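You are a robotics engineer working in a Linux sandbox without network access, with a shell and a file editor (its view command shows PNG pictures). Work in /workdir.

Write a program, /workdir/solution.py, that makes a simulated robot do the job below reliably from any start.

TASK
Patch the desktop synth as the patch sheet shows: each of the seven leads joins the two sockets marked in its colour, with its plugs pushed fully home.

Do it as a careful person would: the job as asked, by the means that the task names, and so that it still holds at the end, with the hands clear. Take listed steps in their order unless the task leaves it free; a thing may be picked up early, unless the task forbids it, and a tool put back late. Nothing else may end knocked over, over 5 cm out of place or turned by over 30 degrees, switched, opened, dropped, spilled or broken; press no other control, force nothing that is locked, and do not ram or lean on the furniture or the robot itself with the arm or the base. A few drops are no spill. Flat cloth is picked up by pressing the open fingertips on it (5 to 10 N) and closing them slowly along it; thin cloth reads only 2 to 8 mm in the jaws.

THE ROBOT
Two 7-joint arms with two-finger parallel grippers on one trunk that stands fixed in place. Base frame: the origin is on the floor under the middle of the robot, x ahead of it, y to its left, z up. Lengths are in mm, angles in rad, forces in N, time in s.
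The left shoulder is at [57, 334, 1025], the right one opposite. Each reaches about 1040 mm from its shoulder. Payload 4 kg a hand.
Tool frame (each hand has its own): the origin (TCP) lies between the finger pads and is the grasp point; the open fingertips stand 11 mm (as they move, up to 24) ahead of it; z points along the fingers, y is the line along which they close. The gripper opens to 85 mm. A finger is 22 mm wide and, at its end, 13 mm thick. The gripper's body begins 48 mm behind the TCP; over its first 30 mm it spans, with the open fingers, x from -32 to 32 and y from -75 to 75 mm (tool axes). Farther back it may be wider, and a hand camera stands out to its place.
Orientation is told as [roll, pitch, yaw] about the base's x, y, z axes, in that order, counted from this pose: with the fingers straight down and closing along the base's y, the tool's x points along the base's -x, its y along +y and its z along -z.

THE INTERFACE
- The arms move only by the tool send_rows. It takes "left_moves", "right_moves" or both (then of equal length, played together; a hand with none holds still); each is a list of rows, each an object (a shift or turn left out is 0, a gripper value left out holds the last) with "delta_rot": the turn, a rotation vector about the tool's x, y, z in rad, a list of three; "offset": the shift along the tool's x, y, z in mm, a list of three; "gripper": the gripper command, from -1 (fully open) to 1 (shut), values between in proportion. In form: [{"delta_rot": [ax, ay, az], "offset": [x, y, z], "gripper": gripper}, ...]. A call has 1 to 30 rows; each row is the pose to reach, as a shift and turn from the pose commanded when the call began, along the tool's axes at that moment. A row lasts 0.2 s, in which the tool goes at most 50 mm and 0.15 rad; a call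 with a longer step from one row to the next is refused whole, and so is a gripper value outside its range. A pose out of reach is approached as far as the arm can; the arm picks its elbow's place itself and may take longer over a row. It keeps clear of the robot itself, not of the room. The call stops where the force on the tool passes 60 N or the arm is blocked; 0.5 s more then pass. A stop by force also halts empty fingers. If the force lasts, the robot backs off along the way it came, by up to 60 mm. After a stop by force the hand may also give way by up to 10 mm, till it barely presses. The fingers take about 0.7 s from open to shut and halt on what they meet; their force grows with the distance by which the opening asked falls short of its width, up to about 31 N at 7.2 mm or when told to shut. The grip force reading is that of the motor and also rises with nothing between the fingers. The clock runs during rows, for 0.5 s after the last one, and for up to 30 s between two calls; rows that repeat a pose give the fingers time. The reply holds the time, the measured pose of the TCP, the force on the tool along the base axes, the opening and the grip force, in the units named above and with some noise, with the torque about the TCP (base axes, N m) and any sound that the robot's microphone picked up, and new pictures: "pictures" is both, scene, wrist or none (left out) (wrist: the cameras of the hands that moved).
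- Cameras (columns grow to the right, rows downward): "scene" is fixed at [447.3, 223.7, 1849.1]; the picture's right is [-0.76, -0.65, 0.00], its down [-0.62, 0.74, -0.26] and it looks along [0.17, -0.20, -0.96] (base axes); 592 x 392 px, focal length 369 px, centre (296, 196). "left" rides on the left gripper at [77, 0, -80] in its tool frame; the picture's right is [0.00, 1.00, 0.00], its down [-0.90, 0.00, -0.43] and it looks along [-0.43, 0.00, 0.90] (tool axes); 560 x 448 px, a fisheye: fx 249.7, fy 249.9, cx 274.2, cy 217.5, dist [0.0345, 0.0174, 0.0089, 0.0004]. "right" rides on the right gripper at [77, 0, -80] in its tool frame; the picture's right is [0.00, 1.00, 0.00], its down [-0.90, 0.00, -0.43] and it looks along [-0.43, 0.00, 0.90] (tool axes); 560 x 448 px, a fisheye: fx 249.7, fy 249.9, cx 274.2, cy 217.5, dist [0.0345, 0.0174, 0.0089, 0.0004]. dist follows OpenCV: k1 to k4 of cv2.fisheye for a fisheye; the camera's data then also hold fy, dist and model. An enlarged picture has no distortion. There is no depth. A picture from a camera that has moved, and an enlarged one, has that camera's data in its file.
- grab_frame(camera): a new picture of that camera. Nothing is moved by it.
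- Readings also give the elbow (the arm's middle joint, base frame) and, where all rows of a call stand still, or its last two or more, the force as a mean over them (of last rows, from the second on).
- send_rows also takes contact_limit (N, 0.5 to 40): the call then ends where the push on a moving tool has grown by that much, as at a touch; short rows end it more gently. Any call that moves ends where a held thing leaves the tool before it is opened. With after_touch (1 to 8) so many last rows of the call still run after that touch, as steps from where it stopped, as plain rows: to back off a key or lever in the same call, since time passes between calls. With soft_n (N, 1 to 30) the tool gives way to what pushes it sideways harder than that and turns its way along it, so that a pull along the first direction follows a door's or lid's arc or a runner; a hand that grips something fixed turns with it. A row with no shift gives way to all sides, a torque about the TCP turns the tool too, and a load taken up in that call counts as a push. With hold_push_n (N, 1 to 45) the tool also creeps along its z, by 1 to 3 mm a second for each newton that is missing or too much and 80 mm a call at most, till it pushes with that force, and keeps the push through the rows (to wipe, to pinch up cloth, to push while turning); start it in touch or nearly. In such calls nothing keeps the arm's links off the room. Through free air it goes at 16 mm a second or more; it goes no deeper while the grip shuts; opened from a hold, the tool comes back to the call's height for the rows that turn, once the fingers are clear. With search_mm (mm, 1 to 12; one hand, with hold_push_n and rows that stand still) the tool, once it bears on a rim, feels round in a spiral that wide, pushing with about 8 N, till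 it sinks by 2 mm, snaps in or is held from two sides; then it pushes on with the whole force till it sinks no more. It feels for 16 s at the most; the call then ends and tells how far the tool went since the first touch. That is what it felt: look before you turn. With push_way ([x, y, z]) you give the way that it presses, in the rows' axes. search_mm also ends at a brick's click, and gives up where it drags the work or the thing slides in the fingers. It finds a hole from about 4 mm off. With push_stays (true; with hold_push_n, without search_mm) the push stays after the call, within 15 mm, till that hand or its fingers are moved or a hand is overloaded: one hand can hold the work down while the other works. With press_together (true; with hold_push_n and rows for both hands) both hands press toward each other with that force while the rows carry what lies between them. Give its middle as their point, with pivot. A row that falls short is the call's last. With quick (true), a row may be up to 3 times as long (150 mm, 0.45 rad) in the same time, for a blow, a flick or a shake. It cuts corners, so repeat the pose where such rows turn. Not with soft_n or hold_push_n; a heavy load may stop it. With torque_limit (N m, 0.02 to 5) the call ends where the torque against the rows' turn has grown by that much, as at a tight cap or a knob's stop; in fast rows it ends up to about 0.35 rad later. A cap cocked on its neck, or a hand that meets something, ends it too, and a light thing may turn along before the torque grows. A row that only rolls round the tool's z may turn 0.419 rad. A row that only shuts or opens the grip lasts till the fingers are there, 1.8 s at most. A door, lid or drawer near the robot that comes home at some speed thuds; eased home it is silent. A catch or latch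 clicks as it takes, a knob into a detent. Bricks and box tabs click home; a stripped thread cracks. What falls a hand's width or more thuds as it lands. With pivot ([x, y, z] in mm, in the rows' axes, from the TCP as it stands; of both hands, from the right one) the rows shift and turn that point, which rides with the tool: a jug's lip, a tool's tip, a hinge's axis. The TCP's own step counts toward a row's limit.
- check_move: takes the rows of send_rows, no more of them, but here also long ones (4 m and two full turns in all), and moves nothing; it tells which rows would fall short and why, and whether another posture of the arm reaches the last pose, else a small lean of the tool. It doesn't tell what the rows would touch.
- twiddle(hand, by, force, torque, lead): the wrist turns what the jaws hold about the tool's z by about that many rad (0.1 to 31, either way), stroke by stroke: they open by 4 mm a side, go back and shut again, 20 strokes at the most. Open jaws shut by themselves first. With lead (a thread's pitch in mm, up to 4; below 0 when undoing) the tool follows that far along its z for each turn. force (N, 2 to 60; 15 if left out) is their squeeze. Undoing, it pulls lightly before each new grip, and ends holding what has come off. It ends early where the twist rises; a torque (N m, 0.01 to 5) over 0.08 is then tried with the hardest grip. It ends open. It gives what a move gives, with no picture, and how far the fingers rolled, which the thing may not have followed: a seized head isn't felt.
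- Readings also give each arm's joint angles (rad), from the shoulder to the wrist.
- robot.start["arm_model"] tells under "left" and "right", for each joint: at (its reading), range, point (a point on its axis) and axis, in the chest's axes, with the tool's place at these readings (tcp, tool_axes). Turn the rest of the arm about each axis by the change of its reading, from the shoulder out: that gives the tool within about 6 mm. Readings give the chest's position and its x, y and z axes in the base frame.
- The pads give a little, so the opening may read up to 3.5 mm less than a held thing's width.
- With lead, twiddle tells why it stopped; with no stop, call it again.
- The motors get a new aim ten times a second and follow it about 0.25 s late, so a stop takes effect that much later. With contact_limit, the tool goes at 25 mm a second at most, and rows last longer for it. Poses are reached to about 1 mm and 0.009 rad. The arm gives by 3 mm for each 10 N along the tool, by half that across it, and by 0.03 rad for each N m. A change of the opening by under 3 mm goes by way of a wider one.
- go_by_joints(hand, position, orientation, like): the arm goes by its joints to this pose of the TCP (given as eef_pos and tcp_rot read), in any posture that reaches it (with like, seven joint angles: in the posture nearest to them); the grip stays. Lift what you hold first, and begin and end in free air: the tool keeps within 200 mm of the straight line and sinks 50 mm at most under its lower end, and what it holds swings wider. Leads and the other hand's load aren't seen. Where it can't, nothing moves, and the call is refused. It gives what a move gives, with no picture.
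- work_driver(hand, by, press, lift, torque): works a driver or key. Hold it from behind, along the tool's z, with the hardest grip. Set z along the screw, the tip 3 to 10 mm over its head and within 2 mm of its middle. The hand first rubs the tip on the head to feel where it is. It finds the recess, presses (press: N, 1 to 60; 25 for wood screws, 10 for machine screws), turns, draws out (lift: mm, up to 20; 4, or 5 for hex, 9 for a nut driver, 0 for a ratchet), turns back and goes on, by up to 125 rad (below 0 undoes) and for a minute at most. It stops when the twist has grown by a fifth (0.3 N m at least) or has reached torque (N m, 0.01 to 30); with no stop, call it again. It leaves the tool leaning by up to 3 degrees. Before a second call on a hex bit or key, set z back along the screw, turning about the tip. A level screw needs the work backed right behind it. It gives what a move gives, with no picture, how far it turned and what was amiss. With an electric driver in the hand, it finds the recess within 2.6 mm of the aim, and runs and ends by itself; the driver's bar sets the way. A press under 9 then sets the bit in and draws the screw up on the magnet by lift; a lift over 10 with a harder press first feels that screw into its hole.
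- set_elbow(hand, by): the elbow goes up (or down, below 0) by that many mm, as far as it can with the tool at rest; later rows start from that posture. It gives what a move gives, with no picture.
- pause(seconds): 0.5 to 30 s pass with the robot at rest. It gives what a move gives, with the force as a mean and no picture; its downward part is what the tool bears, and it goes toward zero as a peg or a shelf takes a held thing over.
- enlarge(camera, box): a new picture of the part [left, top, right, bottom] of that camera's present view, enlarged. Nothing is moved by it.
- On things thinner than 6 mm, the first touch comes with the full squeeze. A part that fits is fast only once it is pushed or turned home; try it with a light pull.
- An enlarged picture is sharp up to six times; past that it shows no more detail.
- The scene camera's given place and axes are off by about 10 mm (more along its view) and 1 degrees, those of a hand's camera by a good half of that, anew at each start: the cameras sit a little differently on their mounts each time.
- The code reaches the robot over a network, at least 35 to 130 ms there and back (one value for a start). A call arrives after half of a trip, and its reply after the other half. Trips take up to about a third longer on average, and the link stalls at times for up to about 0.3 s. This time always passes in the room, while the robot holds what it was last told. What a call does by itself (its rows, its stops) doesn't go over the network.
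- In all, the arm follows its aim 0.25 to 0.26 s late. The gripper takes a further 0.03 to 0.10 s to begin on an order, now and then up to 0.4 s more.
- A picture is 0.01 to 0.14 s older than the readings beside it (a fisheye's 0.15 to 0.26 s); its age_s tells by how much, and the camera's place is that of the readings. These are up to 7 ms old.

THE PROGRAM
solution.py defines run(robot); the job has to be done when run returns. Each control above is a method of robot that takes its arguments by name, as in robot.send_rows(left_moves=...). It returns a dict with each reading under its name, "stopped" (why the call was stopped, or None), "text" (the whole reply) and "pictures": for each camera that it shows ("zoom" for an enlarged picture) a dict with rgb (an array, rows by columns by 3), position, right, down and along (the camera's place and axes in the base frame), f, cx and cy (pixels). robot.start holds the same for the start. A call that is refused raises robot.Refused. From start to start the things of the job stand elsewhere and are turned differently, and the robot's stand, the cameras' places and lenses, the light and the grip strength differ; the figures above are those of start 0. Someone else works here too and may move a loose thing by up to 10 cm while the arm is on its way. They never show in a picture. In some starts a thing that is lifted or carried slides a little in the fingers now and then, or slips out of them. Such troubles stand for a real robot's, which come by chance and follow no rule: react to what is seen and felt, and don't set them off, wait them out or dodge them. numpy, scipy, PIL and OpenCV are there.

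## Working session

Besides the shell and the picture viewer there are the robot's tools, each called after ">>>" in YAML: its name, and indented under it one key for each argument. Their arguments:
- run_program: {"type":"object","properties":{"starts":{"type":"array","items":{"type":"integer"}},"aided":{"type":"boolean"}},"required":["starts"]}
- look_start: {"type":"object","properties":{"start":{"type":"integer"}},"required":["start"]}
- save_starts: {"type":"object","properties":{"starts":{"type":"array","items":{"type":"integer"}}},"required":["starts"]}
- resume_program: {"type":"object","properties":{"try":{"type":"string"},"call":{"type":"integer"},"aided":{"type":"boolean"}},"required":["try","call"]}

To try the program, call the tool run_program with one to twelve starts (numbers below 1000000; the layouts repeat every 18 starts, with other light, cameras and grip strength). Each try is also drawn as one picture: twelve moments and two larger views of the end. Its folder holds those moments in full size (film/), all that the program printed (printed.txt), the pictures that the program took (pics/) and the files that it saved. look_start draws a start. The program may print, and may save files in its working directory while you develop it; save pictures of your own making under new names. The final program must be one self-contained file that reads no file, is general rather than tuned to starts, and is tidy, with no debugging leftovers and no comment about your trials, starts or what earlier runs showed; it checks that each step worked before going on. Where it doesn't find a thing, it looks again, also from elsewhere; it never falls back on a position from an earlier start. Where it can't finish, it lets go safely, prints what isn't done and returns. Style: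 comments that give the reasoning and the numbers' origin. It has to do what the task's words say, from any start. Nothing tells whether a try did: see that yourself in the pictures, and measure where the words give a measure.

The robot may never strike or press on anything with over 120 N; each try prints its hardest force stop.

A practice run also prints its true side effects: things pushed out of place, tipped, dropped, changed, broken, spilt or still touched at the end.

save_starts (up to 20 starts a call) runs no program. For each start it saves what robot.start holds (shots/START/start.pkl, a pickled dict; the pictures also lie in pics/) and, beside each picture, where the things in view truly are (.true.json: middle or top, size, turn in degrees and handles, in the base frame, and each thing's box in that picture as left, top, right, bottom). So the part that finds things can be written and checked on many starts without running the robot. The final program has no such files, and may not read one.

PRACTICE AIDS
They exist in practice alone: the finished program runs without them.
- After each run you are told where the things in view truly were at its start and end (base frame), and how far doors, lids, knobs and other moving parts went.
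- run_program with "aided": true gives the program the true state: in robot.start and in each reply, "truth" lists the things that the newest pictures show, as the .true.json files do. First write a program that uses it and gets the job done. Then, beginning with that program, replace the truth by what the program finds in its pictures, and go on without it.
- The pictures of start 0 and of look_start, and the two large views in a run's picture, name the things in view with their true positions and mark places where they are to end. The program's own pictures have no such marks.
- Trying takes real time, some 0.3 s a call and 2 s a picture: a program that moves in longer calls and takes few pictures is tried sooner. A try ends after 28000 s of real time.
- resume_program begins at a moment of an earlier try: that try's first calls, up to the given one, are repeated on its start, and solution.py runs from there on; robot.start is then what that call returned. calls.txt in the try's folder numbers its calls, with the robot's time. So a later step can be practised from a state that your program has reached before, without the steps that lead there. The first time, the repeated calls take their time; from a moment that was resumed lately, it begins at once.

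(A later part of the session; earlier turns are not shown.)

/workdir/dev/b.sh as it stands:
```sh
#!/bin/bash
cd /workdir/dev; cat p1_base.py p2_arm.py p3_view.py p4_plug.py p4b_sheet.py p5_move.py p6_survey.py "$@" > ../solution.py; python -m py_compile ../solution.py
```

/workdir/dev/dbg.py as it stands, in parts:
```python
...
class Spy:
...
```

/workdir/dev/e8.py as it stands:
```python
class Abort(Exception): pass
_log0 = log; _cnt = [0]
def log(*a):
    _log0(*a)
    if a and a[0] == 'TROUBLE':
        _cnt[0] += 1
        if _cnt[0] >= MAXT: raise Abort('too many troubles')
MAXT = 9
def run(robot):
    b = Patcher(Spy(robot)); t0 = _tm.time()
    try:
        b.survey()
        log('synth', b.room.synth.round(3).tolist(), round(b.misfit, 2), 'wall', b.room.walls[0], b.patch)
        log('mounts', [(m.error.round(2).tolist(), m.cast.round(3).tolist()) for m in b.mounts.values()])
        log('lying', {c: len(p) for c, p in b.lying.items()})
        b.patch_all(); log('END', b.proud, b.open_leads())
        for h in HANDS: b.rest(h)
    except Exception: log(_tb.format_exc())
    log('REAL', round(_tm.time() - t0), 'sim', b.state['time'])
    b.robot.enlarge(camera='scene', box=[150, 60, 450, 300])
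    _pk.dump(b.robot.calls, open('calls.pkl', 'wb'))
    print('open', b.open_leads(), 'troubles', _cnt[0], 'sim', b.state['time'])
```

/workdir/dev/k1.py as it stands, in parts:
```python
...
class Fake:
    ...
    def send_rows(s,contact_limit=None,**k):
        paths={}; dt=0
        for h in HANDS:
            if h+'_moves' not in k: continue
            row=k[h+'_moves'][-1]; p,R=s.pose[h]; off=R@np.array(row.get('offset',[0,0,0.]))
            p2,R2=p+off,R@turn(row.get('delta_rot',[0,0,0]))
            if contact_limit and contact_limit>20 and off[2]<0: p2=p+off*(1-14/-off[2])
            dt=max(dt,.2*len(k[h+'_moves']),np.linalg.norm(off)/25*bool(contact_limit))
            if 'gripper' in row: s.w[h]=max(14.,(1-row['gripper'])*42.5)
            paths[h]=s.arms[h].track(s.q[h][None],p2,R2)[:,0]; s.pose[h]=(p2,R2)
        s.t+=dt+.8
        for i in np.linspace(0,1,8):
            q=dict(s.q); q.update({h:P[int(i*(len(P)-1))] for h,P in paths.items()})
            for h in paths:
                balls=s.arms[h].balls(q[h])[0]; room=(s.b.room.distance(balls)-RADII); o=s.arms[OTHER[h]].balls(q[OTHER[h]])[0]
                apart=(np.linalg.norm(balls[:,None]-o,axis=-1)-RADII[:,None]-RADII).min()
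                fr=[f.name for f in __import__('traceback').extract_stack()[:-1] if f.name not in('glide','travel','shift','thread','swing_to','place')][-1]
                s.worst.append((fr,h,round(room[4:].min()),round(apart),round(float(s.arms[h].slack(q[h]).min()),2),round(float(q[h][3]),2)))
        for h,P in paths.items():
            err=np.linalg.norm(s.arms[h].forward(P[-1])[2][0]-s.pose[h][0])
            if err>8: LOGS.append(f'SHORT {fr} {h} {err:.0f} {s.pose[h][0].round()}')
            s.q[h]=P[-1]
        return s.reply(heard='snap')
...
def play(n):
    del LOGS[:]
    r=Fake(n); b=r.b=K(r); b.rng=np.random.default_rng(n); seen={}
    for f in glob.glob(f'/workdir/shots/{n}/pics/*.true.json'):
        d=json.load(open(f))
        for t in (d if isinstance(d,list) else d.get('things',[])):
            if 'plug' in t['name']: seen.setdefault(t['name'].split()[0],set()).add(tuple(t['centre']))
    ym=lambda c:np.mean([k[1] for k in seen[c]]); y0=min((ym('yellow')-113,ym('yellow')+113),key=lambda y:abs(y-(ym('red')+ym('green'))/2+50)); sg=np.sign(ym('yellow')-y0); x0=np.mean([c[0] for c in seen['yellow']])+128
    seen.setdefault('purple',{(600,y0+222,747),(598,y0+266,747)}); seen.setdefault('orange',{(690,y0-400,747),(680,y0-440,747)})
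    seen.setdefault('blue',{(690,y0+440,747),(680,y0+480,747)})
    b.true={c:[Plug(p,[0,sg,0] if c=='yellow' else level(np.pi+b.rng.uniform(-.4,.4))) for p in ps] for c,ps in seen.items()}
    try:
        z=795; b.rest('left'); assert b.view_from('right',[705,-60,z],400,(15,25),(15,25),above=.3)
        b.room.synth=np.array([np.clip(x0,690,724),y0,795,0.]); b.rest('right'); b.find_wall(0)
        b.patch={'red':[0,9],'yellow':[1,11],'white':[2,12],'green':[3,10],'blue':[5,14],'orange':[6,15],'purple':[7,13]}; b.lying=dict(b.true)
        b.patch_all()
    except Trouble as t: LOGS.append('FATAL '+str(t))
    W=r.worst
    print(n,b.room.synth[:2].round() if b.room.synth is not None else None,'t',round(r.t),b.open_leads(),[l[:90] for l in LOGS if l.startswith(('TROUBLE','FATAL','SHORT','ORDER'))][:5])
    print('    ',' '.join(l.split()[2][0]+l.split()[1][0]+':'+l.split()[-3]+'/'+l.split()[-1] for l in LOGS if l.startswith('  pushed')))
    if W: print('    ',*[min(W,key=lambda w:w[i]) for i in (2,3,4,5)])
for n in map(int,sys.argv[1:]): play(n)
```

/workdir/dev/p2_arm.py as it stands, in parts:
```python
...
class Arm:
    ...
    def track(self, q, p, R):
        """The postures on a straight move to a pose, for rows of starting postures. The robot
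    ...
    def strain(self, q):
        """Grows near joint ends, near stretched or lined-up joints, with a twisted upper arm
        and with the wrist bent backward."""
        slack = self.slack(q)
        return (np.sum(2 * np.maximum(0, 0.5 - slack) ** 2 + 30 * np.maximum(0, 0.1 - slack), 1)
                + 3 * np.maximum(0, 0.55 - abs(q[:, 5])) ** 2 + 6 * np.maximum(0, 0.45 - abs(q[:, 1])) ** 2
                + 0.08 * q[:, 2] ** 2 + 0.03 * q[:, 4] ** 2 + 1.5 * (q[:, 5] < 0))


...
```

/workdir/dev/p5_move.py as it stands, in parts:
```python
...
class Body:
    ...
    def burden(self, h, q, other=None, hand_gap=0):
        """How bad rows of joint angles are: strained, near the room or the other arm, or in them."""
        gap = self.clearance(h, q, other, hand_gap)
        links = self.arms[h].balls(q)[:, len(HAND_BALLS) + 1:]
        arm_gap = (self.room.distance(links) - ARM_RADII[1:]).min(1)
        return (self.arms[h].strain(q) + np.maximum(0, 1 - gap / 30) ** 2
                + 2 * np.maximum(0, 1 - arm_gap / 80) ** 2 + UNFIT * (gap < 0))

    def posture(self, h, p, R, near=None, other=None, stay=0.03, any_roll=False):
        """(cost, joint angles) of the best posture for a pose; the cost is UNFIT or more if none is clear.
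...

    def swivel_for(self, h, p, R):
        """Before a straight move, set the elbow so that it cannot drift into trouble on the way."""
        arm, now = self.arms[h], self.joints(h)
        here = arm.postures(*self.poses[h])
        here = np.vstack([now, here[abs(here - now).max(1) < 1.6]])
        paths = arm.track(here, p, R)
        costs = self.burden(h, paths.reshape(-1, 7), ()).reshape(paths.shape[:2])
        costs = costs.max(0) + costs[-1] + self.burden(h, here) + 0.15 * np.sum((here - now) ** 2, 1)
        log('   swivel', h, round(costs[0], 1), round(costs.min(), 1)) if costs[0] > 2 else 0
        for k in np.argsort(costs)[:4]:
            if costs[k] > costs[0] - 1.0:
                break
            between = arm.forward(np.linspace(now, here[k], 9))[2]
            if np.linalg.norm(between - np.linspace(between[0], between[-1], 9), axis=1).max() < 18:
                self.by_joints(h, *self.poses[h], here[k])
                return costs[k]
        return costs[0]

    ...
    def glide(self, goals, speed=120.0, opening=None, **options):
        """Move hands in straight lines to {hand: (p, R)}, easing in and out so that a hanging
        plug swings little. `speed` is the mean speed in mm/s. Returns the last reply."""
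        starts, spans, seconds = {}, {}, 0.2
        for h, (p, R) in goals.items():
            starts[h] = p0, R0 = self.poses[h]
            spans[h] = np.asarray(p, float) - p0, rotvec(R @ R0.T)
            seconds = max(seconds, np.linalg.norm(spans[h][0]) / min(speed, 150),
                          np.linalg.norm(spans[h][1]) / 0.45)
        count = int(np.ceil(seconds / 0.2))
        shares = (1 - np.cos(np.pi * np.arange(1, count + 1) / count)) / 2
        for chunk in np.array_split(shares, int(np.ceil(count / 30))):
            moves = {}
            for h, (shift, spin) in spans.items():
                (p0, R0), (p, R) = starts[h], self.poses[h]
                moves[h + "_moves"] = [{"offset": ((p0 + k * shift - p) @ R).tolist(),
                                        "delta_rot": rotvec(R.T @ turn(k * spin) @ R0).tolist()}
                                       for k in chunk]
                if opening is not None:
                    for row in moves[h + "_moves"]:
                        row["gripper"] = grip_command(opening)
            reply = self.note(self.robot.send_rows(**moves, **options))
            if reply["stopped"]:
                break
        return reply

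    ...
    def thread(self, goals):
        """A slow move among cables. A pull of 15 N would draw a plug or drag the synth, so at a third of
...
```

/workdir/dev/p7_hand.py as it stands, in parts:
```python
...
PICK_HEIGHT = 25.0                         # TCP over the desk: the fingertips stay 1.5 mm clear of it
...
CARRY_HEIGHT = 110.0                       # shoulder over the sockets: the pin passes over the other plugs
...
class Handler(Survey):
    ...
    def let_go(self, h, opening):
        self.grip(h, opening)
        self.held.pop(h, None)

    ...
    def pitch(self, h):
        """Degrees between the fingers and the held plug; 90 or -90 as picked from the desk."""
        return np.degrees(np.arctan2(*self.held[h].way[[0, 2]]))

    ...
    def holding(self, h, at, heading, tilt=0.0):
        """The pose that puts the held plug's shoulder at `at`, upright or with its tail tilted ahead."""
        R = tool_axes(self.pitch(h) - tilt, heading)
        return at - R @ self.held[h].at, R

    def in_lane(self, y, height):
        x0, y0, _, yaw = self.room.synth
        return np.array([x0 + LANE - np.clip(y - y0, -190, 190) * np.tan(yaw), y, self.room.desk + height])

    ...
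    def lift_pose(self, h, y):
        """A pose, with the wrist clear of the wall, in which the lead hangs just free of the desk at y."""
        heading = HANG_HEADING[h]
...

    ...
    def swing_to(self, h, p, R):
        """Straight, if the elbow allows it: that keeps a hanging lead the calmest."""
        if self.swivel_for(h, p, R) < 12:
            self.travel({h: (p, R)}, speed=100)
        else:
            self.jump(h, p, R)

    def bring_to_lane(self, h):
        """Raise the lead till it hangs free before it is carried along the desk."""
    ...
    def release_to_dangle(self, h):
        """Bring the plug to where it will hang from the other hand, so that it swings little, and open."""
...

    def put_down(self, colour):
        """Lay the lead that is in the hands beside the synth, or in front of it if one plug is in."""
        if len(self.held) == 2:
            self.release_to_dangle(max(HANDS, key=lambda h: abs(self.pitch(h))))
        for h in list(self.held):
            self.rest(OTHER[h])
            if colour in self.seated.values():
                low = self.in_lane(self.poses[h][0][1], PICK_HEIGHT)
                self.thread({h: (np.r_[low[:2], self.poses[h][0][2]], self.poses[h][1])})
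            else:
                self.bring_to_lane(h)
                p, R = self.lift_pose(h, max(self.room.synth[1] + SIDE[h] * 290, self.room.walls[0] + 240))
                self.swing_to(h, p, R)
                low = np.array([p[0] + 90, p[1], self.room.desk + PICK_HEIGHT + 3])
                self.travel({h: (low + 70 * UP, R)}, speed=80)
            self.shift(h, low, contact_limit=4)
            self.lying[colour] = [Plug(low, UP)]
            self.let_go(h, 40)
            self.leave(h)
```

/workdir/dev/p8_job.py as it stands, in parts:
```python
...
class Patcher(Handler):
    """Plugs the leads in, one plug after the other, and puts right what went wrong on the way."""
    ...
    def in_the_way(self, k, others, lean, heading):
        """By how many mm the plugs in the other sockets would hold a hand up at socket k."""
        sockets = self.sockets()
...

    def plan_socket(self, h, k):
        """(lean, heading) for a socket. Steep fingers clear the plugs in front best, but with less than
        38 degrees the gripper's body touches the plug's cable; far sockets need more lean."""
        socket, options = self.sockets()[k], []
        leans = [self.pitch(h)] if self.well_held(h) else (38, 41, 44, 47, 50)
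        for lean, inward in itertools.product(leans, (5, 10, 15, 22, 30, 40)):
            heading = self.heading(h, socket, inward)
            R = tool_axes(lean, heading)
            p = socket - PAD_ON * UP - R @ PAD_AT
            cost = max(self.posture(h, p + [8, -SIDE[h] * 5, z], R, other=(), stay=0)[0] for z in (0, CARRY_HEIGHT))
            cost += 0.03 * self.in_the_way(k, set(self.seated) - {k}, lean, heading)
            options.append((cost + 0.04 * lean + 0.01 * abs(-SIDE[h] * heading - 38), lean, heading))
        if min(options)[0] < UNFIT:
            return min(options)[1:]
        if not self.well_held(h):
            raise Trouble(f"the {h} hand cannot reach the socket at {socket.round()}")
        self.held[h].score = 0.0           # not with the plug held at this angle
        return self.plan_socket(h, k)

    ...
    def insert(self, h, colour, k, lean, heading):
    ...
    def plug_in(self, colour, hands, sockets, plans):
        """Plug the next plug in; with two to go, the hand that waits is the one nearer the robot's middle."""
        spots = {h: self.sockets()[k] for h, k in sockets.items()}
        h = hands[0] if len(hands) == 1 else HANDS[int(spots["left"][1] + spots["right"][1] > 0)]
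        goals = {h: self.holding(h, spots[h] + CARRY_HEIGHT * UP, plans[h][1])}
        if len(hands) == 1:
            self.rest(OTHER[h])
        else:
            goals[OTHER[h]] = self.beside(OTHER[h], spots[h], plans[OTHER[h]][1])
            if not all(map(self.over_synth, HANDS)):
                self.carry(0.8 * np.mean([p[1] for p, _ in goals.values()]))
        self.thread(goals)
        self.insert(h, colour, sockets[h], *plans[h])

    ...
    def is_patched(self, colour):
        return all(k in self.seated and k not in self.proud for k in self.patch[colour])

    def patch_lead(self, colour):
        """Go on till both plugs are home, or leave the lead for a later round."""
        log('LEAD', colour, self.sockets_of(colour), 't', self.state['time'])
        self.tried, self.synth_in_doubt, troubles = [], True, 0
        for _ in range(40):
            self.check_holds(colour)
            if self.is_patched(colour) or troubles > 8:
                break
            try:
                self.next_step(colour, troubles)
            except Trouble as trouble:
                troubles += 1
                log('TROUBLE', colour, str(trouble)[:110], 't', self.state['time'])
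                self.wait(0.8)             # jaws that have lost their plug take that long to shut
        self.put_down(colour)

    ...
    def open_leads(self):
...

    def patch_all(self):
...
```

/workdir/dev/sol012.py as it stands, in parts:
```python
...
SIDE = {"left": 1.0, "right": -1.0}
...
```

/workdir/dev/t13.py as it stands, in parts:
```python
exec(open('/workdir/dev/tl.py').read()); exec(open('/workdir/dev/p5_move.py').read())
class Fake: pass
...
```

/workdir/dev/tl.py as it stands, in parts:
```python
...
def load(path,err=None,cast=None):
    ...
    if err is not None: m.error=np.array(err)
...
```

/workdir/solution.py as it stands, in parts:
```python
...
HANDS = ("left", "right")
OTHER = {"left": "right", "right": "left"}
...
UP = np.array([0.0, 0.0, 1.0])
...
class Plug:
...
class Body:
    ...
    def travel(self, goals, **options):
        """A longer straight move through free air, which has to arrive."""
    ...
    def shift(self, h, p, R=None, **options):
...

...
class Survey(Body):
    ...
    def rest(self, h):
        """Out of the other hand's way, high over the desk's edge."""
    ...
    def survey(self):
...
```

```bash
cd /workdir; python - <<'E'
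def sub(f,a,b):
    s=open(f).read(); assert s.count(a)==1,(f,a,s.count(a)); open(f,'w').write(s.replace(a,b))
f='dev/p8_job.py'
sub(f,'''            cost = max(self.posture(h, p + [8, -SIDE[h] * 5, z], R, other=(), stay=0)[0] for z in (0, CARRY_HEIGHT))
            cost += 0.03 * self.in_the_way(k, set(self.seated) - {k}, lean, heading)
            options.append((cost + 0.04 * lean + 0.01 * abs(-SIDE[h] * heading - 38), lean, heading))
''','''            cost = max(self.posture(h, p + shift, R, other=(), stay=0)[0] for shift in (
                12 * R[:, 2], [8, -SIDE[h] * 5, CARRY_HEIGHT], -100 * R[:, 2]))      # in, above and drawn back
            cost += 0.03 * self.in_the_way(k, set(self.seated) - {k}, lean, heading)
            options.append((cost + 0.04 * lean + ((-SIDE[h] * heading - 40) / 28) ** 2, lean, heading))
''')
sub('dev/k1.py',"round(float(q[h][3]),2)))","round(float(q[h][3]),2),round(float(q[h][5]),2)))")
sub('dev/k1.py',"    if W: print('    ',*[min(W,key=lambda w:w[i]) for i in (2,3,4,5)])","    if W: print('    ',{f:min(w[6] for w in W if w[0]==f) for f in sorted({w[0] for w in W}) if min(w[6] for w in W if w[0]==f)<.3})")
sub('dev/k1.py',",'SHORT','ORDER')",",'SHORT')")
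E
dev/b.sh p7_hand.py p8_job.py dbg.py e8.py; (python dev/k1.py 0 1 2 3 4 5 > /tmp/k_a.txt 2>&1 &  python dev/k1.py 10 12 13 14 15 16 > /tmp/k_b.txt 2>&1; wait); cat /tmp/k_a.txt /tmp/k_b.txt | cut -c1-260; python - <<'E'
import pickle,numpy as np
for s in (108,117,125):
    c=pickle.load(open('/workdir/runs/012_start%d/calls.pkl'%s,'rb'))
    q=[(r[h+'_joint angles'][5],n,h[0]) for n,name,kw,r in c for h in ('left','right') if h+'_moves' in kw]
    print(s,sorted(q)[:14])
E
```

```text
0 [ 700. -156.] t 781 [] []
     yl:38/-40 yr:38/40 gl:39/-40 gr:38/47 wl:39/-43 wr:39/44 pl:40/-47 pr:40/43 rl:39/-43 rr:39/39 ol:38/-47 or:39/44 bl:39/-45 br:38/37
     {'back_off': -0.66, 'bring_to_lane': -1.71, 'carry': 0.27, 'grip': -1.35, 'leave': 0.23, 'pick': -1.6, 'release_to_dangle': -1.33, 'sink': 0.21, 'take': 0.28}
1 [ 715. -122.] t 771 [] []
     yl:38/-43 yr:39/42 wl:38/-40 wr:39/39 gl:39/-42 gr:38/49 pl:39/-44 pr:38/36 rl:38/-40 rr:38/36 ol:38/-44 or:39/37 bl:38/-47 br:38/40
     {'enter': 0.19, 'grip': 0.09, 'leave': 0.1, 'sink': 0.09}
2 [697. -22.] t 753 [] []
     yr:39/43 yl:39/-43 gr:39/42 gl:38/-41 wl:38/-39 wr:41/41 ol:39/-40 or:38/38 bl:39/-42 br:42/41 pl:39/-39 pr:38/45 rr:38/39 rl:39/-40
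     {'carry': 0.25, 'enter': 0.08, 'grip': -0.05, 'leave': -0.04, 'sink': -0.05, 'take': 0.21}
3 [698. -26.] t 759 [] []
     yr:38/43 yl:38/-44 gr:38/48 gl:38/-41 wl:42/-40 wr:39/40 ol:38/-40 or:38/37 bl:38/-43 br:38/41 pl:39/-39 pr:38/44 rr:39/39 rl:39/-41
     {'enter': 0.14, 'grip': 0.02, 'leave': 0.03, 'sink': 0.02}
4 [698. -84.] t 772 [] []
     yl:38/-41 yr:38/39 wl:38/-39 wr:38/42 gl:38/-40 gr:40/44 bl:38/-41 br:38/44 pl:38/-43 pr:38/39 rr:38/40 rl:40/-38 ol:40/-43 or:38/40
     {'carry': 0.22, 'enter': 0.2, 'grip': 0.1, 'leave': 0.11, 'sink': 0.1, 'take': 0.2}
5 [708.  -6.] t 766 [] []
     yr:38/39 yl:38/-42 wr:38/41 wl:41/-38 gr:40/43 gl:39/-39 bl:40/-41 br:38/42 pl:38/-38 pr:39/38 rr:38/39 rl:38/-39 ol:38/-43 or:38/39
     {'carry': 0.25, 'enter': 0.25, 'grip': 0.14, 'leave': 0.15, 'sink': 0.14, 'take': 0.16}
10 [ 710. -102.] t 765 [] []
     gl:38/-41 gr:38/43 yl:40/-42 yr:38/44 wl:39/-39 wr:38/41 bl:38/-41 br:39/42 pl:38/-43 pr:38/38 rr:38/38 rl:39/-39 ol:38/-44 or:38/39
     {'enter': 0.23, 'grip': 0.13, 'leave': 0.14, 'sink': 0.13, 'take': 0.27}
12 [705. -61.] t 768 [] []
     yl:39/-38 yr:41/40 gl:38/-43 gr:38/46 wl:38/-41 wr:38/44 ol:39/-41 or:38/42 bl:38/-39 br:41/38 pl:38/-41 pr:38/41 rr:39/36 rl:38/-42
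     {'enter': 0.25, 'grip': 0.16, 'leave': 0.16, 'sink': 0.16}
13 [724. -80.] t 771 [] []
     yl:38/-40 yr:40/38 gl:41/-39 gr:39/44 bl:38/-40 br:40/43 wl:38/-42 wr:39/42 pl:38/-42 pr:39/39 rr:40/39 rl:38/-44 ol:39/-42 or:38/40
     {'carry': 0.18, 'enter': 0.14, 'grip': 0.04, 'leave': 0.05, 'sink': 0.04, 'take': 0.15}
14 [ 700. -129.] t 771 [] []
     yl:39/-39 yr:38/42 gl:38/-43 gr:39/49 wl:39/-41 wr:39/39 ol:38/-45 or:38/46 bl:38/-43 br:39/40 pl:40/-45 pr:38/46 rl:38/-41 rr:39/36
     {'carry': 0.25, 'enter': 0.16, 'grip': 0.03, 'leave': 0.04, 'sink': 0.03, 'take': 0.22}
15 [705.  26.] t 761 [] []
     yr:39/42 yl:39/-39 wr:38/39 wl:38/-35 gr:38/45 gl:38/-44 ol:39/-41 or:38/42 bl:38/-39 br:40/38 pl:38/-36 pr:38/48 rr:38/42 rl:39/-44
     {'enter': 0.23, 'grip': 0.12, 'leave': 0.13, 'sink': 0.12}
16 [704. 144.] t 768 [] []
     yr:38/44 yl:38/-38 br:38/41 bl:41/-43 pr:38/42 pl:38/-44 rr:39/48 rl:40/-44 wr:38/41 wl:38/-41 gr:38/47 gl:41/-42 or:38/39 ol:38/-38
     {'enter': 0.21, 'grip': 0.11, 'leave': 0.12, 'sink': 0.11}
108 [(-0.522, 446, 'l'), (-0.494, 448, 'l'), (-0.492, 450, 'l'), (-0.457, 442, 'l'), (-0.422, 444, 'l'), (-0.372, 451, 'l'), (-0.37, 453, 'l'), (-0.312, 438, 'l'), (-0.295, 508, 'l'), (-0.295, 510, 'l'), (-0.241, 440, 'l'), (0.108, 97, 'r'), (0.12, 99, 'r'), (0.148, 175, 'r')]
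117 [(-0.26, 109, 'l'), (-0.248, 111, 'l'), (-0.234, 110, 'l'), (-0.182, 108, 'l'), (-0.145, 99, 'l'), (-0.141, 112, 'l'), (-0.14, 105, 'l'), (-0.126, 103, 'l'), (-0.126, 107, 'l'), (-0.124, 101, 'l'), (-0.124, 104, 'l'), (-0.122, 106, 'l'), (-0.119, 100, 'l'), (-0.112, 102, 'l')]
125 [(-0.136, 400, 'l'), (-0.115, 581, 'l'), (-0.112, 580, 'l'), (-0.105, 398, 'l'), (-0.103, 399, 'l'), (-0.091, 582, 'l'), (-0.072, 512, 'r'), (-0.037, 513, 'r'), (0.01, 514, 'r'), (0.033, 511, 'r'), (0.066, 401, 'l'), (0.073, 504, 'r'), (0.101, 505, 'r'), (0.103, 509, 'r')]
```

```bash
cd /workdir; python - <<'E'
def sub(f,a,b,n=1):
    s=open(f).read(); assert s.count(a)==n,(f,a,s.count(a)); open(f,'w').write(s.replace(a,b))
f='dev/p5_move.py'
sub(f,'''    def swivel_for(self, h, p, R):
        """Before a straight move, set the elbow so that it cannot drift into trouble on the way."""
''','''    def swivel_for(self, h, *poses):
        """Before straight moves to these poses, set the elbow so that it cannot drift into trouble on the way."""
''')
sub(f,'''        paths = arm.track(here, p, R)
''','''        paths = here[None]
        for p, R in poses:
            paths = np.concatenate([paths, arm.track(paths[-1], np.asarray(p, float), R)])
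''')
sub(f,"costs = costs.max(0) + costs[-1] + self.burden(h, here)","costs = costs[1:].max(0) + costs[-1] + self.burden(h, here)")
sub(f,'''        for h, (p, R) in goals.items():
            self.swivel_for(h, np.asarray(p, float), R)
''','''        for h in goals:
            self.swivel_for(h, goals[h])
''')
sub(f,'''        for h, (p, R) in goals.items():
            self.swivel_for(h, p, R)
''','''        for h in goals:
            self.swivel_for(h, goals[h])
''')
sub('dev/p7_hand.py',"self.swivel_for(h, p, R) < 12","self.swivel_for(h, (p, R)) < 12")
sub('dev/p2_arm.py',"+ 3 * np.maximum(0, 0.55 - abs(q[:, 5])) ** 2 + 6","+ 4 * np.maximum(0, 0.55 - abs(q[:, 5])) ** 2 + 6")
sub('dev/p8_job.py','''        self.thread(goals)
        self.insert(''','''        self.swivel_for(h, goals[h], self.holding(h, spots[h], plans[h][1]))
        self.thread(goals)
        self.insert(''')
E
dev/b.sh p7_hand.py p8_job.py dbg.py e8.py; (python dev/k1.py 0 1 2 3 4 5 > /tmp/k_a.txt 2>&1 &  python dev/k1.py 10 12 13 14 15 16 > /tmp/k_b.txt 2>&1; wait); cat /tmp/k_a.txt /tmp/k_b.txt | grep -v "yl:" | cut -c1-260
```

```text
0 [ 700. -156.] t 781 [] []
     {'back_off': -0.66, 'bring_to_lane': -1.71, 'carry': 0.27, 'grip': -1.35, 'leave': 0.23, 'pick': -1.6, 'release_to_dangle': -1.33, 'sink': 0.21, 'take': 0.28}
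1 [ 715. -122.] t 771 [] []
     {'enter': 0.27, 'grip': 0.18, 'leave': 0.19, 'sink': 0.18}
2 [697. -22.] t 756 [] []
     {'carry': 0.25, 'enter': 0.24, 'grip': 0.14, 'leave': 0.14, 'sink': 0.14, 'take': 0.21}
3 [698. -26.] t 762 [] []
     {'enter': 0.24, 'grip': 0.15, 'leave': 0.15, 'sink': 0.15}
4 [698. -84.] t 771 [] []
     {'carry': 0.22, 'enter': 0.27, 'grip': 0.19, 'leave': 0.2, 'sink': 0.19, 'take': 0.2}
5 [708.  -6.] t 767 [] []
     {'carry': 0.25, 'enter': 0.25, 'grip': 0.14, 'leave': 0.15, 'sink': 0.14, 'take': 0.16}
10 [ 710. -102.] t 766 [] []
     {'enter': 0.27, 'grip': 0.17, 'leave': 0.18, 'sink': 0.17, 'take': 0.27}
12 [705. -61.] t 768 [] []
     {'enter': 0.25, 'grip': 0.16, 'leave': 0.16, 'sink': 0.16}
13 [724. -80.] t 771 [] []
     {'carry': 0.18, 'enter': 0.14, 'grip': 0.04, 'leave': 0.05, 'sink': 0.04, 'take': 0.15}
14 [ 700. -129.] t 773 [] []
     {'carry': 0.25, 'enter': 0.27, 'grip': 0.19, 'leave': 0.19, 'sink': 0.19, 'take': 0.22}
15 [705.  26.] t 762 [] []
     {'enter': 0.25, 'grip': 0.14, 'leave': 0.15, 'sink': 0.14, 'take': 0.26}
16 [704. 144.] t 768 [] []
     {}
```

```bash
cd /workdir; python - <<'E'
def sub(f,a,b,n=1):
    s=open(f).read(); assert s.count(a)==n,(f,a,s.count(a)); open(f,'w').write(s.replace(a,b))
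f='dev/p7_hand.py'
s=open(f).read()
a=s.index("    def put_down(self, colour):")
s=s[:a]+'''    def bring_aside(self, h, colour):
        """Carry a lead to over the desk beside the synth, or in front of it if one plug is in."""
        self.rest(OTHER[h])
        if colour in self.seated.values():
            here, R = self.poses[h]
            self.thread({h: (self.in_lane(here[1], here[2] - self.room.desk), R)})
        else:
            self.bring_to_lane(h)
            p, R = self.lift_pose(h, max(self.room.synth[1] + SIDE[h] * 290, self.room.walls[0] + 240))
            self.swing_to(h, p, R)
            self.travel({h: (np.array([p[0] + 90, p[1], self.room.desk + 100]), R)}, speed=80)

    def put_down(self, colour):
        """Lay down the lead that is in the hands; if they cannot carry it aside, where they are."""
        try:
            if len(self.held) == 2:
                self.release_to_dangle(max(HANDS, key=lambda h: abs(self.pitch(h))))
            for h in self.held:
                self.bring_aside(h, colour)
        except Trouble as trouble:
            print(f"The {colour} lead is put down where it is: {trouble}")
        for h in list(self.held):
            low = np.r_[self.poses[h][0][:2], self.room.desk + PICK_HEIGHT + 3]
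            self.shift(h, low, contact_limit=4)
            self.lying[colour] = [Plug(low, UP)]
            self.let_go(h, 40)
            self.shift(h, self.poses[h][0] - 120 * self.poses[h][1][:, 2], contact_limit=6)

'''
open(f,'w').write(s)
f='dev/p8_job.py'
sub(f,"        return all(k in self.seated and k not in self.proud for k in self.patch[colour])",
"        return sum(there == colour and k not in self.proud for k, there in self.seated.items()) == 2")
sub(f,'''            except Trouble as trouble:
                troubles += 1
''','''            except (Trouble, self.robot.Refused) as trouble:
                troubles += 1
                print(f"{colour} lead: {trouble}")
''')
E
cat > dev/p9_run.py <<'E'

def run(robot):
    patcher = Patcher(robot)
    try:
        patcher.survey()
        patcher.patch_all()
    except (Trouble, robot.Refused) as trouble:
        print(f"Stopped: {trouble}")
    for h in HANDS:
        try:
            patcher.rest(h)
        except (Trouble, robot.Refused) as trouble:
            print(f"The {h} hand did not get to its rest: {trouble}")
    if patcher.open_leads():
        print("Not done: these leads are not patched:", ", ".join(patcher.open_leads()))
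    else:
        print("All seven leads are patched.")
E
cat > dev/e8.py <<'E'
class Abort(Exception): pass
_log0 = log; _cnt = [0]
def log(*a):
    _log0(*a)
    if a and a[0] == 'TROUBLE':
        _cnt[0] += 1
        if _cnt[0] >= MAXT: raise Abort('too many troubles')
MAXT = 10
_run = run; _survey = Patcher.survey; _b = []
def _s(b):
    _b.append(b); _survey(b)
    log('synth', b.room.synth.round(3).tolist(), round(b.misfit, 2), 'wall', b.room.walls[0], b.patch)
    log('mounts', [(m.error.round(2).tolist(), m.cast.round(3).tolist()) for m in b.mounts.values()])
    log('lying', {c: len(p) for c, p in b.lying.items()})
Patcher.survey = _s
def run(robot):
    global print
    spy = Spy(robot); t0 = _tm.time(); say = print
    print = lambda *a, **k: say(*a, **k) if k else _log0('PRINT', *a) if ' lead: ' not in a[0] else 0
    try: _run(spy)
    except Exception: log(_tb.format_exc())
    b = _b[0]
    log('END', b.proud, b.open_leads(), 'REAL', round(_tm.time() - t0), 'sim', b.state['time'])
    spy.enlarge(camera='scene', box=[150, 60, 450, 300])
    _pk.dump(spy.calls, open('calls.pkl', 'wb'))
    say('open', b.open_leads(), 'troubles', _cnt[0], 'sim', b.state['time'])
E
dev/b.sh p7_hand.py p8_job.py p9_run.py dbg.py e8.py; python dev/k1.py 3 | cut -c1-200; python -m pyflakes solution.py 2>&1 | head
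```

```text
3 [698. -26.] t 762 [] []
     yr:38/43 yl:38/-44 gr:38/48 gl:38/-41 wl:42/-40 wr:39/40 ol:38/-40 or:38/37 bl:38/-43 br:38/41 pl:39/-39 pr:38/44 rr:39/39 rl:39/-41
     {'enter': 0.24, 'grip': 0.15, 'leave': 0.15, 'sink': 0.15}
python3.13: No module named pyflakes
```

>>> run_program:
  starts: [127,128,130,131,133,142]
  aided: true

```text
start 127: the program ran to its end; ended at 1334 s after 587 calls; force stops 0; side effects: none; picture: runs/014_start127/film.png
truly, at the start (base frame, mm): red synth lead middle [734.0, 156.0, 743.0]; red synth plug middle [635.0, 144.0, 747.0], turned -115.0 degrees; red synth plug middle [639.0, 187.0, 747.0], turned 98.0 degrees; yellow synth lead middle [612.0, -104.0, 743.0]; yellow synth plug middle [566.0, -15.0, 747.0], turned -180.0 degrees; yellow synth plug middle [608.0, -4.0, 747.0], turned 74.0 degrees; white synth lead middle [673.0, -447.0, 743.0]; white synth plug middle [583.0, -491.0, 747.0], turned -99.0 degrees; white synth plug middle [573.0, -449.0, 747.0], turned 141.0 degrees; green synth lead middle [685.0, -361.0, 743.0]; green synth plug middle [586.0, -379.0, 747.0], turned -114.0 degrees; green synth plug middle [588.0, -335.0, 747.0], turned 126.0 degrees; blue synth lead middle [679.0, 289.0, 743.0]; blue synth plug middle [593.0, 239.0, 747.0], turned -93.0 degrees; blue synth plug middle [580.0, 281.0, 747.0], turned 125.0 degrees; orange synth lead middle [728.0, -629.0, 743.0]
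truly, at the end (base frame, mm): red synth lead middle [731.0, -62.0, 866.0]; red synth plug middle [685.0, -48.0, 803.0], turned 50.0 degrees; red synth plug middle [733.0, -10.0, 803.0], turned -98.0 degrees; yellow synth lead middle [743.0, -97.0, 862.0]; yellow synth plug middle [731.0, -50.0, 803.0], turned -140.0 degrees; yellow synth plug middle [682.0, -129.0, 803.0], turned 136.0 degrees; white synth lead middle [741.0, -146.0, 856.0]; white synth plug middle [681.0, -168.0, 803.0], turned 91.0 degrees; white synth plug middle [729.0, -90.0, 803.0], turned -48.0 degrees; green synth lead middle [738.0, -86.0, 872.0]; green synth plug middle [728.0, -130.0, 803.0], turned 104.0 degrees; green synth plug middle [684.0, -89.0, 804.0], turned -52.0 degrees; blue synth lead middle [732.0, -248.0, 881.0]; blue synth plug middle [678.0, -248.0, 803.0], turned 49.0 degrees; blue synth plug middle [725.0, -210.0, 803.0], turned -67.0 degrees; orange synth lead middle [662.0, -255.0, 877.0]
open [] troubles 0 sim 1334.2

start 128: the program ran to its end; ended at 1154 s after 543 calls; force stops 0; side effects: none; picture: runs/014_start128/film.png
truly, at the start (base frame, mm): red synth lead middle [805.0, 359.0, 743.0]; red synth plug middle [725.0, 300.0, 747.0], turned -86.0 degrees; red synth plug middle [707.0, 340.0, 747.0], turned 127.0 degrees; yellow synth lead middle [572.0, -7.0, 743.0]; yellow synth plug middle [547.0, 90.0, 747.0], turned 166.0 degrees; yellow synth plug middle [591.0, 91.0, 747.0], turned 60.0 degrees; white synth lead middle [734.0, -327.0, 743.0]; white synth plug middle [634.0, -336.0, 747.0], turned -120.0 degrees; white synth plug middle [641.0, -292.0, 747.0], turned 120.0 degrees; green synth lead middle [706.0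, -236.0, 743.0]; green synth plug middle [608.0, -255.0, 747.0], turned -114.0 degrees; green synth plug middle [609.0, -211.0, 747.0], turned 126.0 degrees; blue synth lead middle [748.0, 477.0, 743.0]; blue synth plug middle [652.0, 449.0, 747.0], turned -107.0 degrees; blue synth plug middle [649.0, 493.0, 747.0], turned 112.0 degrees; orange synth lead middle [713.0, -442.0, 743.0]
truly, at the end (base frame, mm): red synth lead middle [724.0, 92.0, 867.0]; red synth plug middle [668.0, 96.0, 805.0], turned 48.0 degrees; red synth plug middle [712.0, 138.0, 803.0], turned -94.0 degrees; yellow synth lead middle [728.0, 48.0, 827.0]; yellow synth plug middle [714.0, 98.0, 803.0], turned -138.0 degrees; yellow synth plug middle [672.0, 16.0, 803.0], turned 129.0 degrees; white synth lead middle [731.0, 5.0, 844.0]; white synth plug middle [674.0, -24.0, 805.0], turned 104.0 degrees; white synth plug middle [716.0, 58.0, 803.0], turned -53.0 degrees; green synth lead middle [715.0, 73.0, 846.0]; green synth plug middle [718.0, 18.0, 803.0], turned 104.0 degrees; green synth plug middle [670.0, 56.0, 803.0], turned -55.0 degrees; blue synth lead middle [728.0, -100.0, 885.0]; blue synth plug middle [678.0, -104.0, 803.0], turned 52.0 degrees; blue synth plug middle [722.0, -62.0, 803.0], turned -86.0 degrees; orange synth lead middle [661.0, -114.0, 875.0]
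open [] troubles 1 sim 1153.8

start 130: the program ran to its end; ended at 1965 s after 982 calls; force stops 0; side effects: synth purple lead b is still touched; picture: runs/014_start130/film.png
truly, at the start (base frame, mm): red synth lead middle [812.0, 195.0, 743.0]; red synth plug middle [712.0, 195.0, 747.0], turned -122.0 degrees; red synth plug middle [722.0, 238.0, 747.0], turned 91.0 degrees; yellow synth lead middle [590.0, -66.0, 743.0]; yellow synth plug middle [548.0, 25.0, 747.0], turned 177.0 degrees; yellow synth plug middle [591.0, 34.0, 747.0], turned 71.0 degrees; white synth lead middle [723.0, -412.0, 743.0]; white synth plug middle [625.0, -435.0, 747.0], turned -112.0 degrees; white synth plug middle [625.0, -391.0, 747.0], turned 128.0 degrees; green synth lead middle [690.0, -326.0, 743.0]; green synth plug middle [593.0, -350.0, 747.0], turned -111.0 degrees; green synth plug middle [592.0, -306.0, 747.0], turned 129.0 degrees; blue synth lead middle [801.0, 375.0, 743.0]; blue synth plug middle [719.0, 319.0, 747.0], turned -89.0 degrees; blue synth plug middle [702.0, 360.0, 747.0], turned 129.0 degrees; orange synth lead middle [693.0, -525.0, 743.0]
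truly, at the end (base frame, mm): red synth lead middle [721.0, -37.0, 881.0]; red synth plug middle [669.0, -35.0, 803.0], turned 50.0 degrees; red synth plug middle [717.0, 4.0, 803.0], turned -98.0 degrees; yellow synth lead middle [709.0, -93.0, 832.0]; yellow synth plug middle [715.0, -36.0, 803.0], turned -140.0 degrees; yellow synth plug middle [667.0, -115.0, 803.0], turned 126.0 degrees; white synth lead middle [721.0, -126.0, 830.0]; white synth plug middle [666.0, -155.0, 803.0], turned 96.0 degrees; white synth plug middle [714.0, -76.0, 804.0], turned -53.0 degrees; green synth lead middle [717.0, -64.0, 841.0]; green synth plug middle [713.0, -116.0, 803.0], turned 95.0 degrees; green synth plug middle [668.0, -75.0, 803.0], turned -52.0 degrees; blue synth lead middle [709.0, -245.0, 828.0]; blue synth plug middle [663.0, -235.0, 803.0], turned 47.0 degrees; blue synth plug middle [710.0, -196.0, 803.0], turned -94.0 degrees; orange synth lead middle [755.0, -287.0, 810.0]
open ['purple'] troubles 10 sim 1964.5

start 131: the program ran to its end; ended at 1256 s after 596 calls; force stops 0; side effects: none; picture: runs/014_start131/film.png
truly, at the start (base frame, mm): red synth lead middle [740.0, 290.0, 743.0]; red synth plug middle [641.0, 302.0, 747.0], turned -129.0 degrees; red synth plug middle [656.0, 343.0, 747.0], turned 84.0 degrees; yellow synth lead middle [580.0, 9.0, 743.0]; yellow synth plug middle [558.0, 107.0, 747.0], turned 165.0 degrees; yellow synth plug middle [602.0, 107.0, 747.0], turned 59.0 degrees; white synth lead middle [718.0, -329.0, 743.0]; white synth plug middle [620.0, -347.0, 747.0], turned -114.0 degrees; white synth plug middle [621.0, -303.0, 747.0], turned 126.0 degrees; green synth lead middle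 [734.0, -241.0, 743.0]; green synth plug middle [635.0, -256.0, 747.0], turned -116.0 degrees; green synth plug middle [638.0, -212.0, 747.0], turned 124.0 degrees; blue synth lead middle [711.0, 478.0, 743.0]; blue synth plug middle [633.0, 416.0, 747.0], turned -84.0 degrees; blue synth plug middle [614.0, 455.0, 747.0], turned 134.0 degrees; orange synth lead middle [695.0, -451.0, 743.0]
truly, at the end (base frame, mm): red synth lead middle [738.0, 100.0, 868.0]; red synth plug middle [683.0, 107.0, 803.0], turned 50.0 degrees; red synth plug middle [731.0, 145.0, 803.0], turned -88.0 degrees; yellow synth lead middle [739.0, 50.0, 852.0]; yellow synth plug middle [729.0, 104.0, 803.0], turned -138.0 degrees; yellow synth plug middle [678.0, 27.0, 803.0], turned 125.0 degrees; white synth lead middle [728.0, 10.0, 860.0]; white synth plug middle [676.0, -12.0, 803.0], turned 105.0 degrees; white synth plug middle [727.0, 65.0, 804.0], turned -53.0 degrees; green synth lead middle [727.0, 66.0, 881.0]; green synth plug middle [724.0, 25.0, 803.0], turned 102.0 degrees; green synth plug middle [681.0, 67.0, 803.0], turned -52.0 degrees; blue synth lead middle [727.0, -99.0, 869.0]; blue synth plug middle [671.0, -92.0, 803.0], turned 57.0 degrees; blue synth plug middle [720.0, -55.0, 803.0], turned -92.0 degrees; orange synth lead middle [695.0, -451.0, 743.0]
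open ['orange'] troubles 10 sim 1255.5

start 133: the program ran to its end; ended at 1156 s after 554 calls; force stops 0; side effects: none; picture: runs/014_start133/film.png
truly, at the start (base frame, mm): red synth lead middle [777.0, 416.0, 743.0]; red synth plug middle [702.0, 351.0, 747.0], turned 163.0 degrees; red synth plug middle [680.0, 389.0, 747.0], turned -92.0 degrees; yellow synth lead middle [554.0, -51.0, 743.0]; yellow synth plug middle [544.0, 49.0, 747.0], turned 158.0 degrees; yellow synth plug middle [587.0, 44.0, 747.0], turned 52.0 degrees; white synth lead middle [712.0, -268.0, 743.0]; white synth plug middle [613.0, -284.0, 747.0], turned -115.0 degrees; white synth plug middle [616.0, -240.0, 747.0], turned 125.0 degrees; green synth lead middle [712.0, -186.0, 743.0]; green synth plug middle [613.0, -203.0, 747.0], turned -115.0 degrees; green synth plug middle [616.0, -159.0, 747.0], turned 125.0 degrees; blue synth lead middle [703.0, 456.0, 743.0]; blue synth plug middle [604.0, 471.0, 747.0], turned -144.0 degrees; blue synth plug middle [620.0, 512.0, 747.0], turned 90.0 degrees; orange synth lead middle [789.0, -347.0, 743.0]
truly, at the end (base frame, mm): red synth lead middle [735.0, 148.0, 861.0]; red synth plug middle [680.0, 156.0, 803.0], turned 56.0 degrees; red synth plug middle [728.0, 193.0, 803.0], turned -94.0 degrees; yellow synth lead middle [729.0, 101.0, 834.0]; yellow synth plug middle [726.0, 153.0, 803.0], turned -123.0 degrees; yellow synth plug middle [674.0, 76.0, 803.0], turned 123.0 degrees; white synth lead middle [728.0, 56.0, 854.0]; white synth plug middle [672.0, 37.0, 804.0], turned 93.0 degrees; white synth plug middle [723.0, 113.0, 803.0], turned -56.0 degrees; green synth lead middle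 [729.0, 116.0, 880.0]; green synth plug middle [720.0, 73.0, 804.0], turned 100.0 degrees; green synth plug middle [677.0, 116.0, 804.0], turned -54.0 degrees; blue synth lead middle [718.0, -49.0, 880.0]; blue synth plug middle [666.0, -43.0, 804.0], turned 52.0 degrees; blue synth plug middle [715.0, -6.0, 803.0], turned -111.0 degrees; orange synth lead middle [647.0, -44.0, 861.0]
open [] troubles 1 sim 1155.8

start 142: the program ran to its end; ended at 1244 s after 599 calls; force stops 0; side effects: synth blue lead b is still touched; picture: runs/014_start142/film.png
truly, at the start (base frame, mm): red synth lead middle [767.0, 379.0, 743.0]; red synth plug middle [669.0, 353.0, 747.0], turned -103.0 degrees; red synth plug middle [669.0, 397.0, 747.0], turned 121.0 degrees; yellow synth lead middle [617.0, -57.0, 743.0]; yellow synth plug middle [556.0, 22.0, 747.0], turned -170.0 degrees; yellow synth plug middle [596.0, 41.0, 747.0], turned 86.0 degrees; white synth lead middle [704.0, -267.0, 743.0]; white synth plug middle [607.0, -294.0, 747.0], turned -109.0 degrees; white synth plug middle [605.0, -250.0, 747.0], turned 131.0 degrees; green synth lead middle [668.0, -156.0, 743.0]; green synth plug middle [572.0, -172.0, 747.0], turned -101.0 degrees; green synth plug middle [570.0, -128.0, 747.0], turned 99.0 degrees; blue synth lead middle [798.0, 422.0, 745.0]; blue synth plug middle [708.0, 466.0, 747.0], turned -123.0 degrees; blue synth plug middle [736.0, 500.0, 747.0], turned -130.0 degrees; orange synth lead middle [694.0, -389.0, 743.0]
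truly, at the end (base frame, mm): red synth lead middle [742.0, 149.0, 865.0]; red synth plug middle [686.0, 151.0, 806.0], turned 58.0 degrees; red synth plug middle [729.0, 193.0, 803.0], turned -100.0 degrees; yellow synth lead middle [683.0, 104.0, 859.0]; yellow synth plug middle [732.0, 153.0, 803.0], turned -119.0 degrees; yellow synth plug middle [690.0, 71.0, 803.0], turned 133.0 degrees; white synth lead middle [752.0, 62.0, 873.0]; white synth plug middle [693.0, 31.0, 806.0], turned 103.0 degrees; white synth plug middle [734.0, 114.0, 816.0], turned -67.0 degrees; green synth lead middle [737.0, 95.0, 833.0]; green synth plug middle [736.0, 73.0, 803.0], turned 92.0 degrees; green synth plug middle [688.0, 111.0, 803.0], turned -72.0 degrees; blue synth lead middle [601.0, -14.0, 1082.0]; blue synth plug middle [603.0, -19.0, 933.0], turned -142.0 degrees; blue synth plug middle [596.0, -81.0, 1111.0], turned 168.0 degrees; orange synth lead middle [717.0, -67.0, 900.0]
open ['white', 'blue'] troubles 10 sim 1244.4
```

```bash
cd /workdir; for s in 127 128 133; do echo == $s; grep -E "^(ORDER|SNAG|TROUBLE|INSPECT|END|SYNTH|PRINT)|pushed|pop|thud" runs/014_start$s/log.txt | cut -c1-130 | sed 's/  pushed //; s/pitch //; s/heading //'; done
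```

```text
== 127
ORDER ('yellow', 'purple', 'white', 'red', 'green', 'orange', 'blue')
left yellow [-0.038, -0.02, 0.63] [-9.4, 6.0, 19.3] snap True 38 -40
right yellow [-1.8, -1.1, 1.0] [-8.1, -0.3, 24.8] snap True 41 40
left purple [0.1, -0.3, 2.5] [-5.8, 2.9, 16.4] snap False 38 -46
left purple [1.1, -1.2, 3.0] [-6.6, 6.4, 16.4] snap False 38 -46
right purple [1.323, 1.236, 0.183] [-6.3, 1.4, 22.4] snap True 38 44
left white [-1.7, 0.9, 0.3] [-5.5, -0.7, 19.1] snap True 38 -38
right white [-0.5, -0.5, 1.7] [0.4, 1.1, 2.3] snap True 38 37
left red [1.5, -2.2, -1.6] [-2.9, 0.8, 16.3] snap True 38 -42
right red [3.8, 2.8, -2.1] [-3.9, -1.6, 18.5] snap True 39 39
left green [1.4, -1.4, 11.3] [-0.7, 0.6, 1.5] snap False 38 -39
left green [1.5, -1.0, 8.1] [-0.9, 0.0, 2.4] snap False 38 -39
left green [2.9, -1.8, -1.3] [-6.9, 3.2, 27.8] snap False 38 -39
right green [0.9, -0.1, 3.1] [-2.8, -1.2, 24.2] snap False 38 47
right green [0.906, 0.24, -0.351] [-1.6, 2.3, 20.2] snap True 38 47
left orange [1.0, -1.5, -3.1] [-2.2, 0.9, 10.5] snap True 40 -46
right orange [0.592, 1.212, 0.288] [2.0, 0.8, -0.3] snap True 38 44
left blue [1.2, -1.8, 11.2] [-2.5, 1.9, 3.8] snap False 38 -49
left blue [1.2, -1.1, 7.6] [-4.9, 4.2, 18.8] snap False 38 -49
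left blue [1.7, -1.5, 2.9] [-10.5, 6.4, 27.2] snap False 38 -49
right blue [-0.51, 0.213, 1.256] [0.1, 0.8, 3.4] snap True 38 38
SNAG stopped in row 2 (right hand): the force on the tool changed
left blue [3.9, -1.7, -1.3] [-3.7, 3.9, 15.6] snap True 38 -49
INSPECT doubts {10} proud {10, 13} gone set()
left green [1.6, -0.4, -0.9] [-2.4, 3.0, 15.5] snap True 38 -39
INSPECT doubts {13} proud {13, 6} gone {13}
left purple [1.9, -1.2, 1.2] [-3.9, 4.5, 17.7] snap False 38 -46
INSPECT doubts set() proud {13} gone set()
PRINT All seven leads are patched.
END set() [] REAL 2373 sim 1334.2
== 128
ORDER ('yellow', 'white', 'green', 'purple', 'red', 'orange', 'blue')
right yellow [-1.295, 0.15, -0.635] [-4.0, 1.0, 19.0] snap True 40 40
TROUBLE yellow the sockets are not seen where they were t 199.9
left yellow [2.5, -1.4, -0.3] [-5.9, 1.5, 20.6] snap True 38 -42
right white [4.6, 4.4, 1.8] [-0.4, 2.5, -7.1] snap False 38 42
right white [1.1, 1.9, -1.4] [-5.2, 0.0, 14.2] snap False 38 42
left white [3.1, -2.2, 3.8] [-0.6, 0.2, 24.5] snap False 38 -38
left white [0.597, 0.218, 0.662] [4.9, -0.5, 19.4] snap False 38 -38
left white [3.9, -2.5, -7.4] [-1.4, 3.6, 21.2] snap True 38 -38
right green [1.2, 2.5, 0.5] [-2.3, 1.8, 17.8] snap False 38 43
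right green [0.0, 1.9, -0.9] [-3.4, 1.7, 18.0] snap False 38 43
right green [0.8, 3.0, -6.6] [-5.3, 2.4, 30.3] snap True 38 43
left green [1.075, -0.759, 0.951] [-4.8, 1.5, 21.4] snap True 38 -40
left purple [0.518, 0.437, 1.175] [-6.6, 4.9, 20.7] snap True 38 -38
right purple [0.6, 1.6, -1.4] [-4.5, 1.6, 16.3] snap True 38 38
right red [1.2, 3.7, 8.6] [1.4, 0.1, 3.0] snap False 38 40
right red [1.8, 4.6, 3.2] [-6.3, 0.1, 17.3] snap False 38 40
right red [1.3, 5.0, -3.9] [-8.4, -1.6, 30.3] snap False 38 40
left red [2.5, -0.1, -4.5] [-2.4, -0.5, 14.2] snap True 39 -39
left orange [2.4, -2.0, -5.2] [-2.7, 1.5, 13.6] snap True 40 -38
right orange [0.195, 0.835, -1.337] [-3.0, 0.6, 18.6] snap True 38 39
left blue [1.7, -0.5, 3.3] [-3.6, 1.0, 20.1] snap False 38 -41
left blue [2.0, -0.4, 2.7] [-7.7, 3.0, 17.6] snap False 37 -41
left blue [2.6, -1.2, -3.4] [-5.7, 2.9, 22.7] snap True 38 -41
right blue [-0.357, 0.555, -1.006] [-4.6, 0.9, 20.4] snap True 38 42
SNAG stopped in row 2 (right hand): the force on the tool changed
INSPECT doubts set() proud {3, 5} gone set()
PRINT All seven leads are patched.
END set() [] REAL 2104 sim 1153.8
== 133
ORDER ('yellow', 'purple', 'white', 'red', 'green', 'orange', 'blue')
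right yellow [-0.812, 0.352, -0.956] [-4.7, -5.3, 18.5] snap True 40 44
left yellow [0.1, -0.7, 9.9] [-0.7, 1.5, 1.2] snap False 43 -37
left yellow [0.544, -0.381, -0.152] [-6.4, 2.2, 17.9] snap True 43 -37
left purple [0.565, -0.463, 0.396] [-4.6, 1.4, 21.5] snap True 38 -39
right purple [-0.604, 0.253, -0.704] [-4.6, -2.4, 17.7] snap True 38 43
right white [5.5, 3.6, -2.5] [-3.4, -2.3, 17.0] snap True 38 36
left white [0.4, -1.3, 9.8] [-0.3, 0.9, 1.8] snap False 38 -40
left white [0.898, -1.411, 0.115] [-8.7, 1.3, 17.3] snap True 38 -40
SYNTH MOVED
right red [-0.456, 0.643, -1.354] [-4.5, -1.6, 16.2] snap True 38 43
TROUBLE red the sockets are not seen where they were t 659.5
SYNTH MOVED
left red [-0.645, 0.718, 1.251] [0.5, -1.0, 1.4] snap True 38 -42
right green [3.2, 2.5, 3.1] [0.2, 1.5, 19.3] snap False 38 42
right green [-0.37, 1.394, -0.385] [-2.7, -4.0, 15.9] snap True 37 42
left green [-0.404, 0.039, 1.461] [0.6, 1.4, -0.9] snap True 38 -41
left orange [-1.7, 0.5, 1.5] [-6.0, 3.5, 22.7] snap True 41 -40
right orange [1.5, 1.9, -3.1] [-2.4, 1.0, 18.1] snap True 38 45
left blue [1.384, 0.231, 0.413] [0.7, -0.7, 1.0] snap True 38 -49
right blue [-0.2, 0.1, -2.1] [-5.4, -0.2, 16.6] snap True 38 36
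SNAG stopped in row 2 (right hand): the force on the tool changed
INSPECT doubts set() proud {3} gone set()
PRINT All seven leads are patched.
END set() [] REAL 2061 sim 1155.8
```

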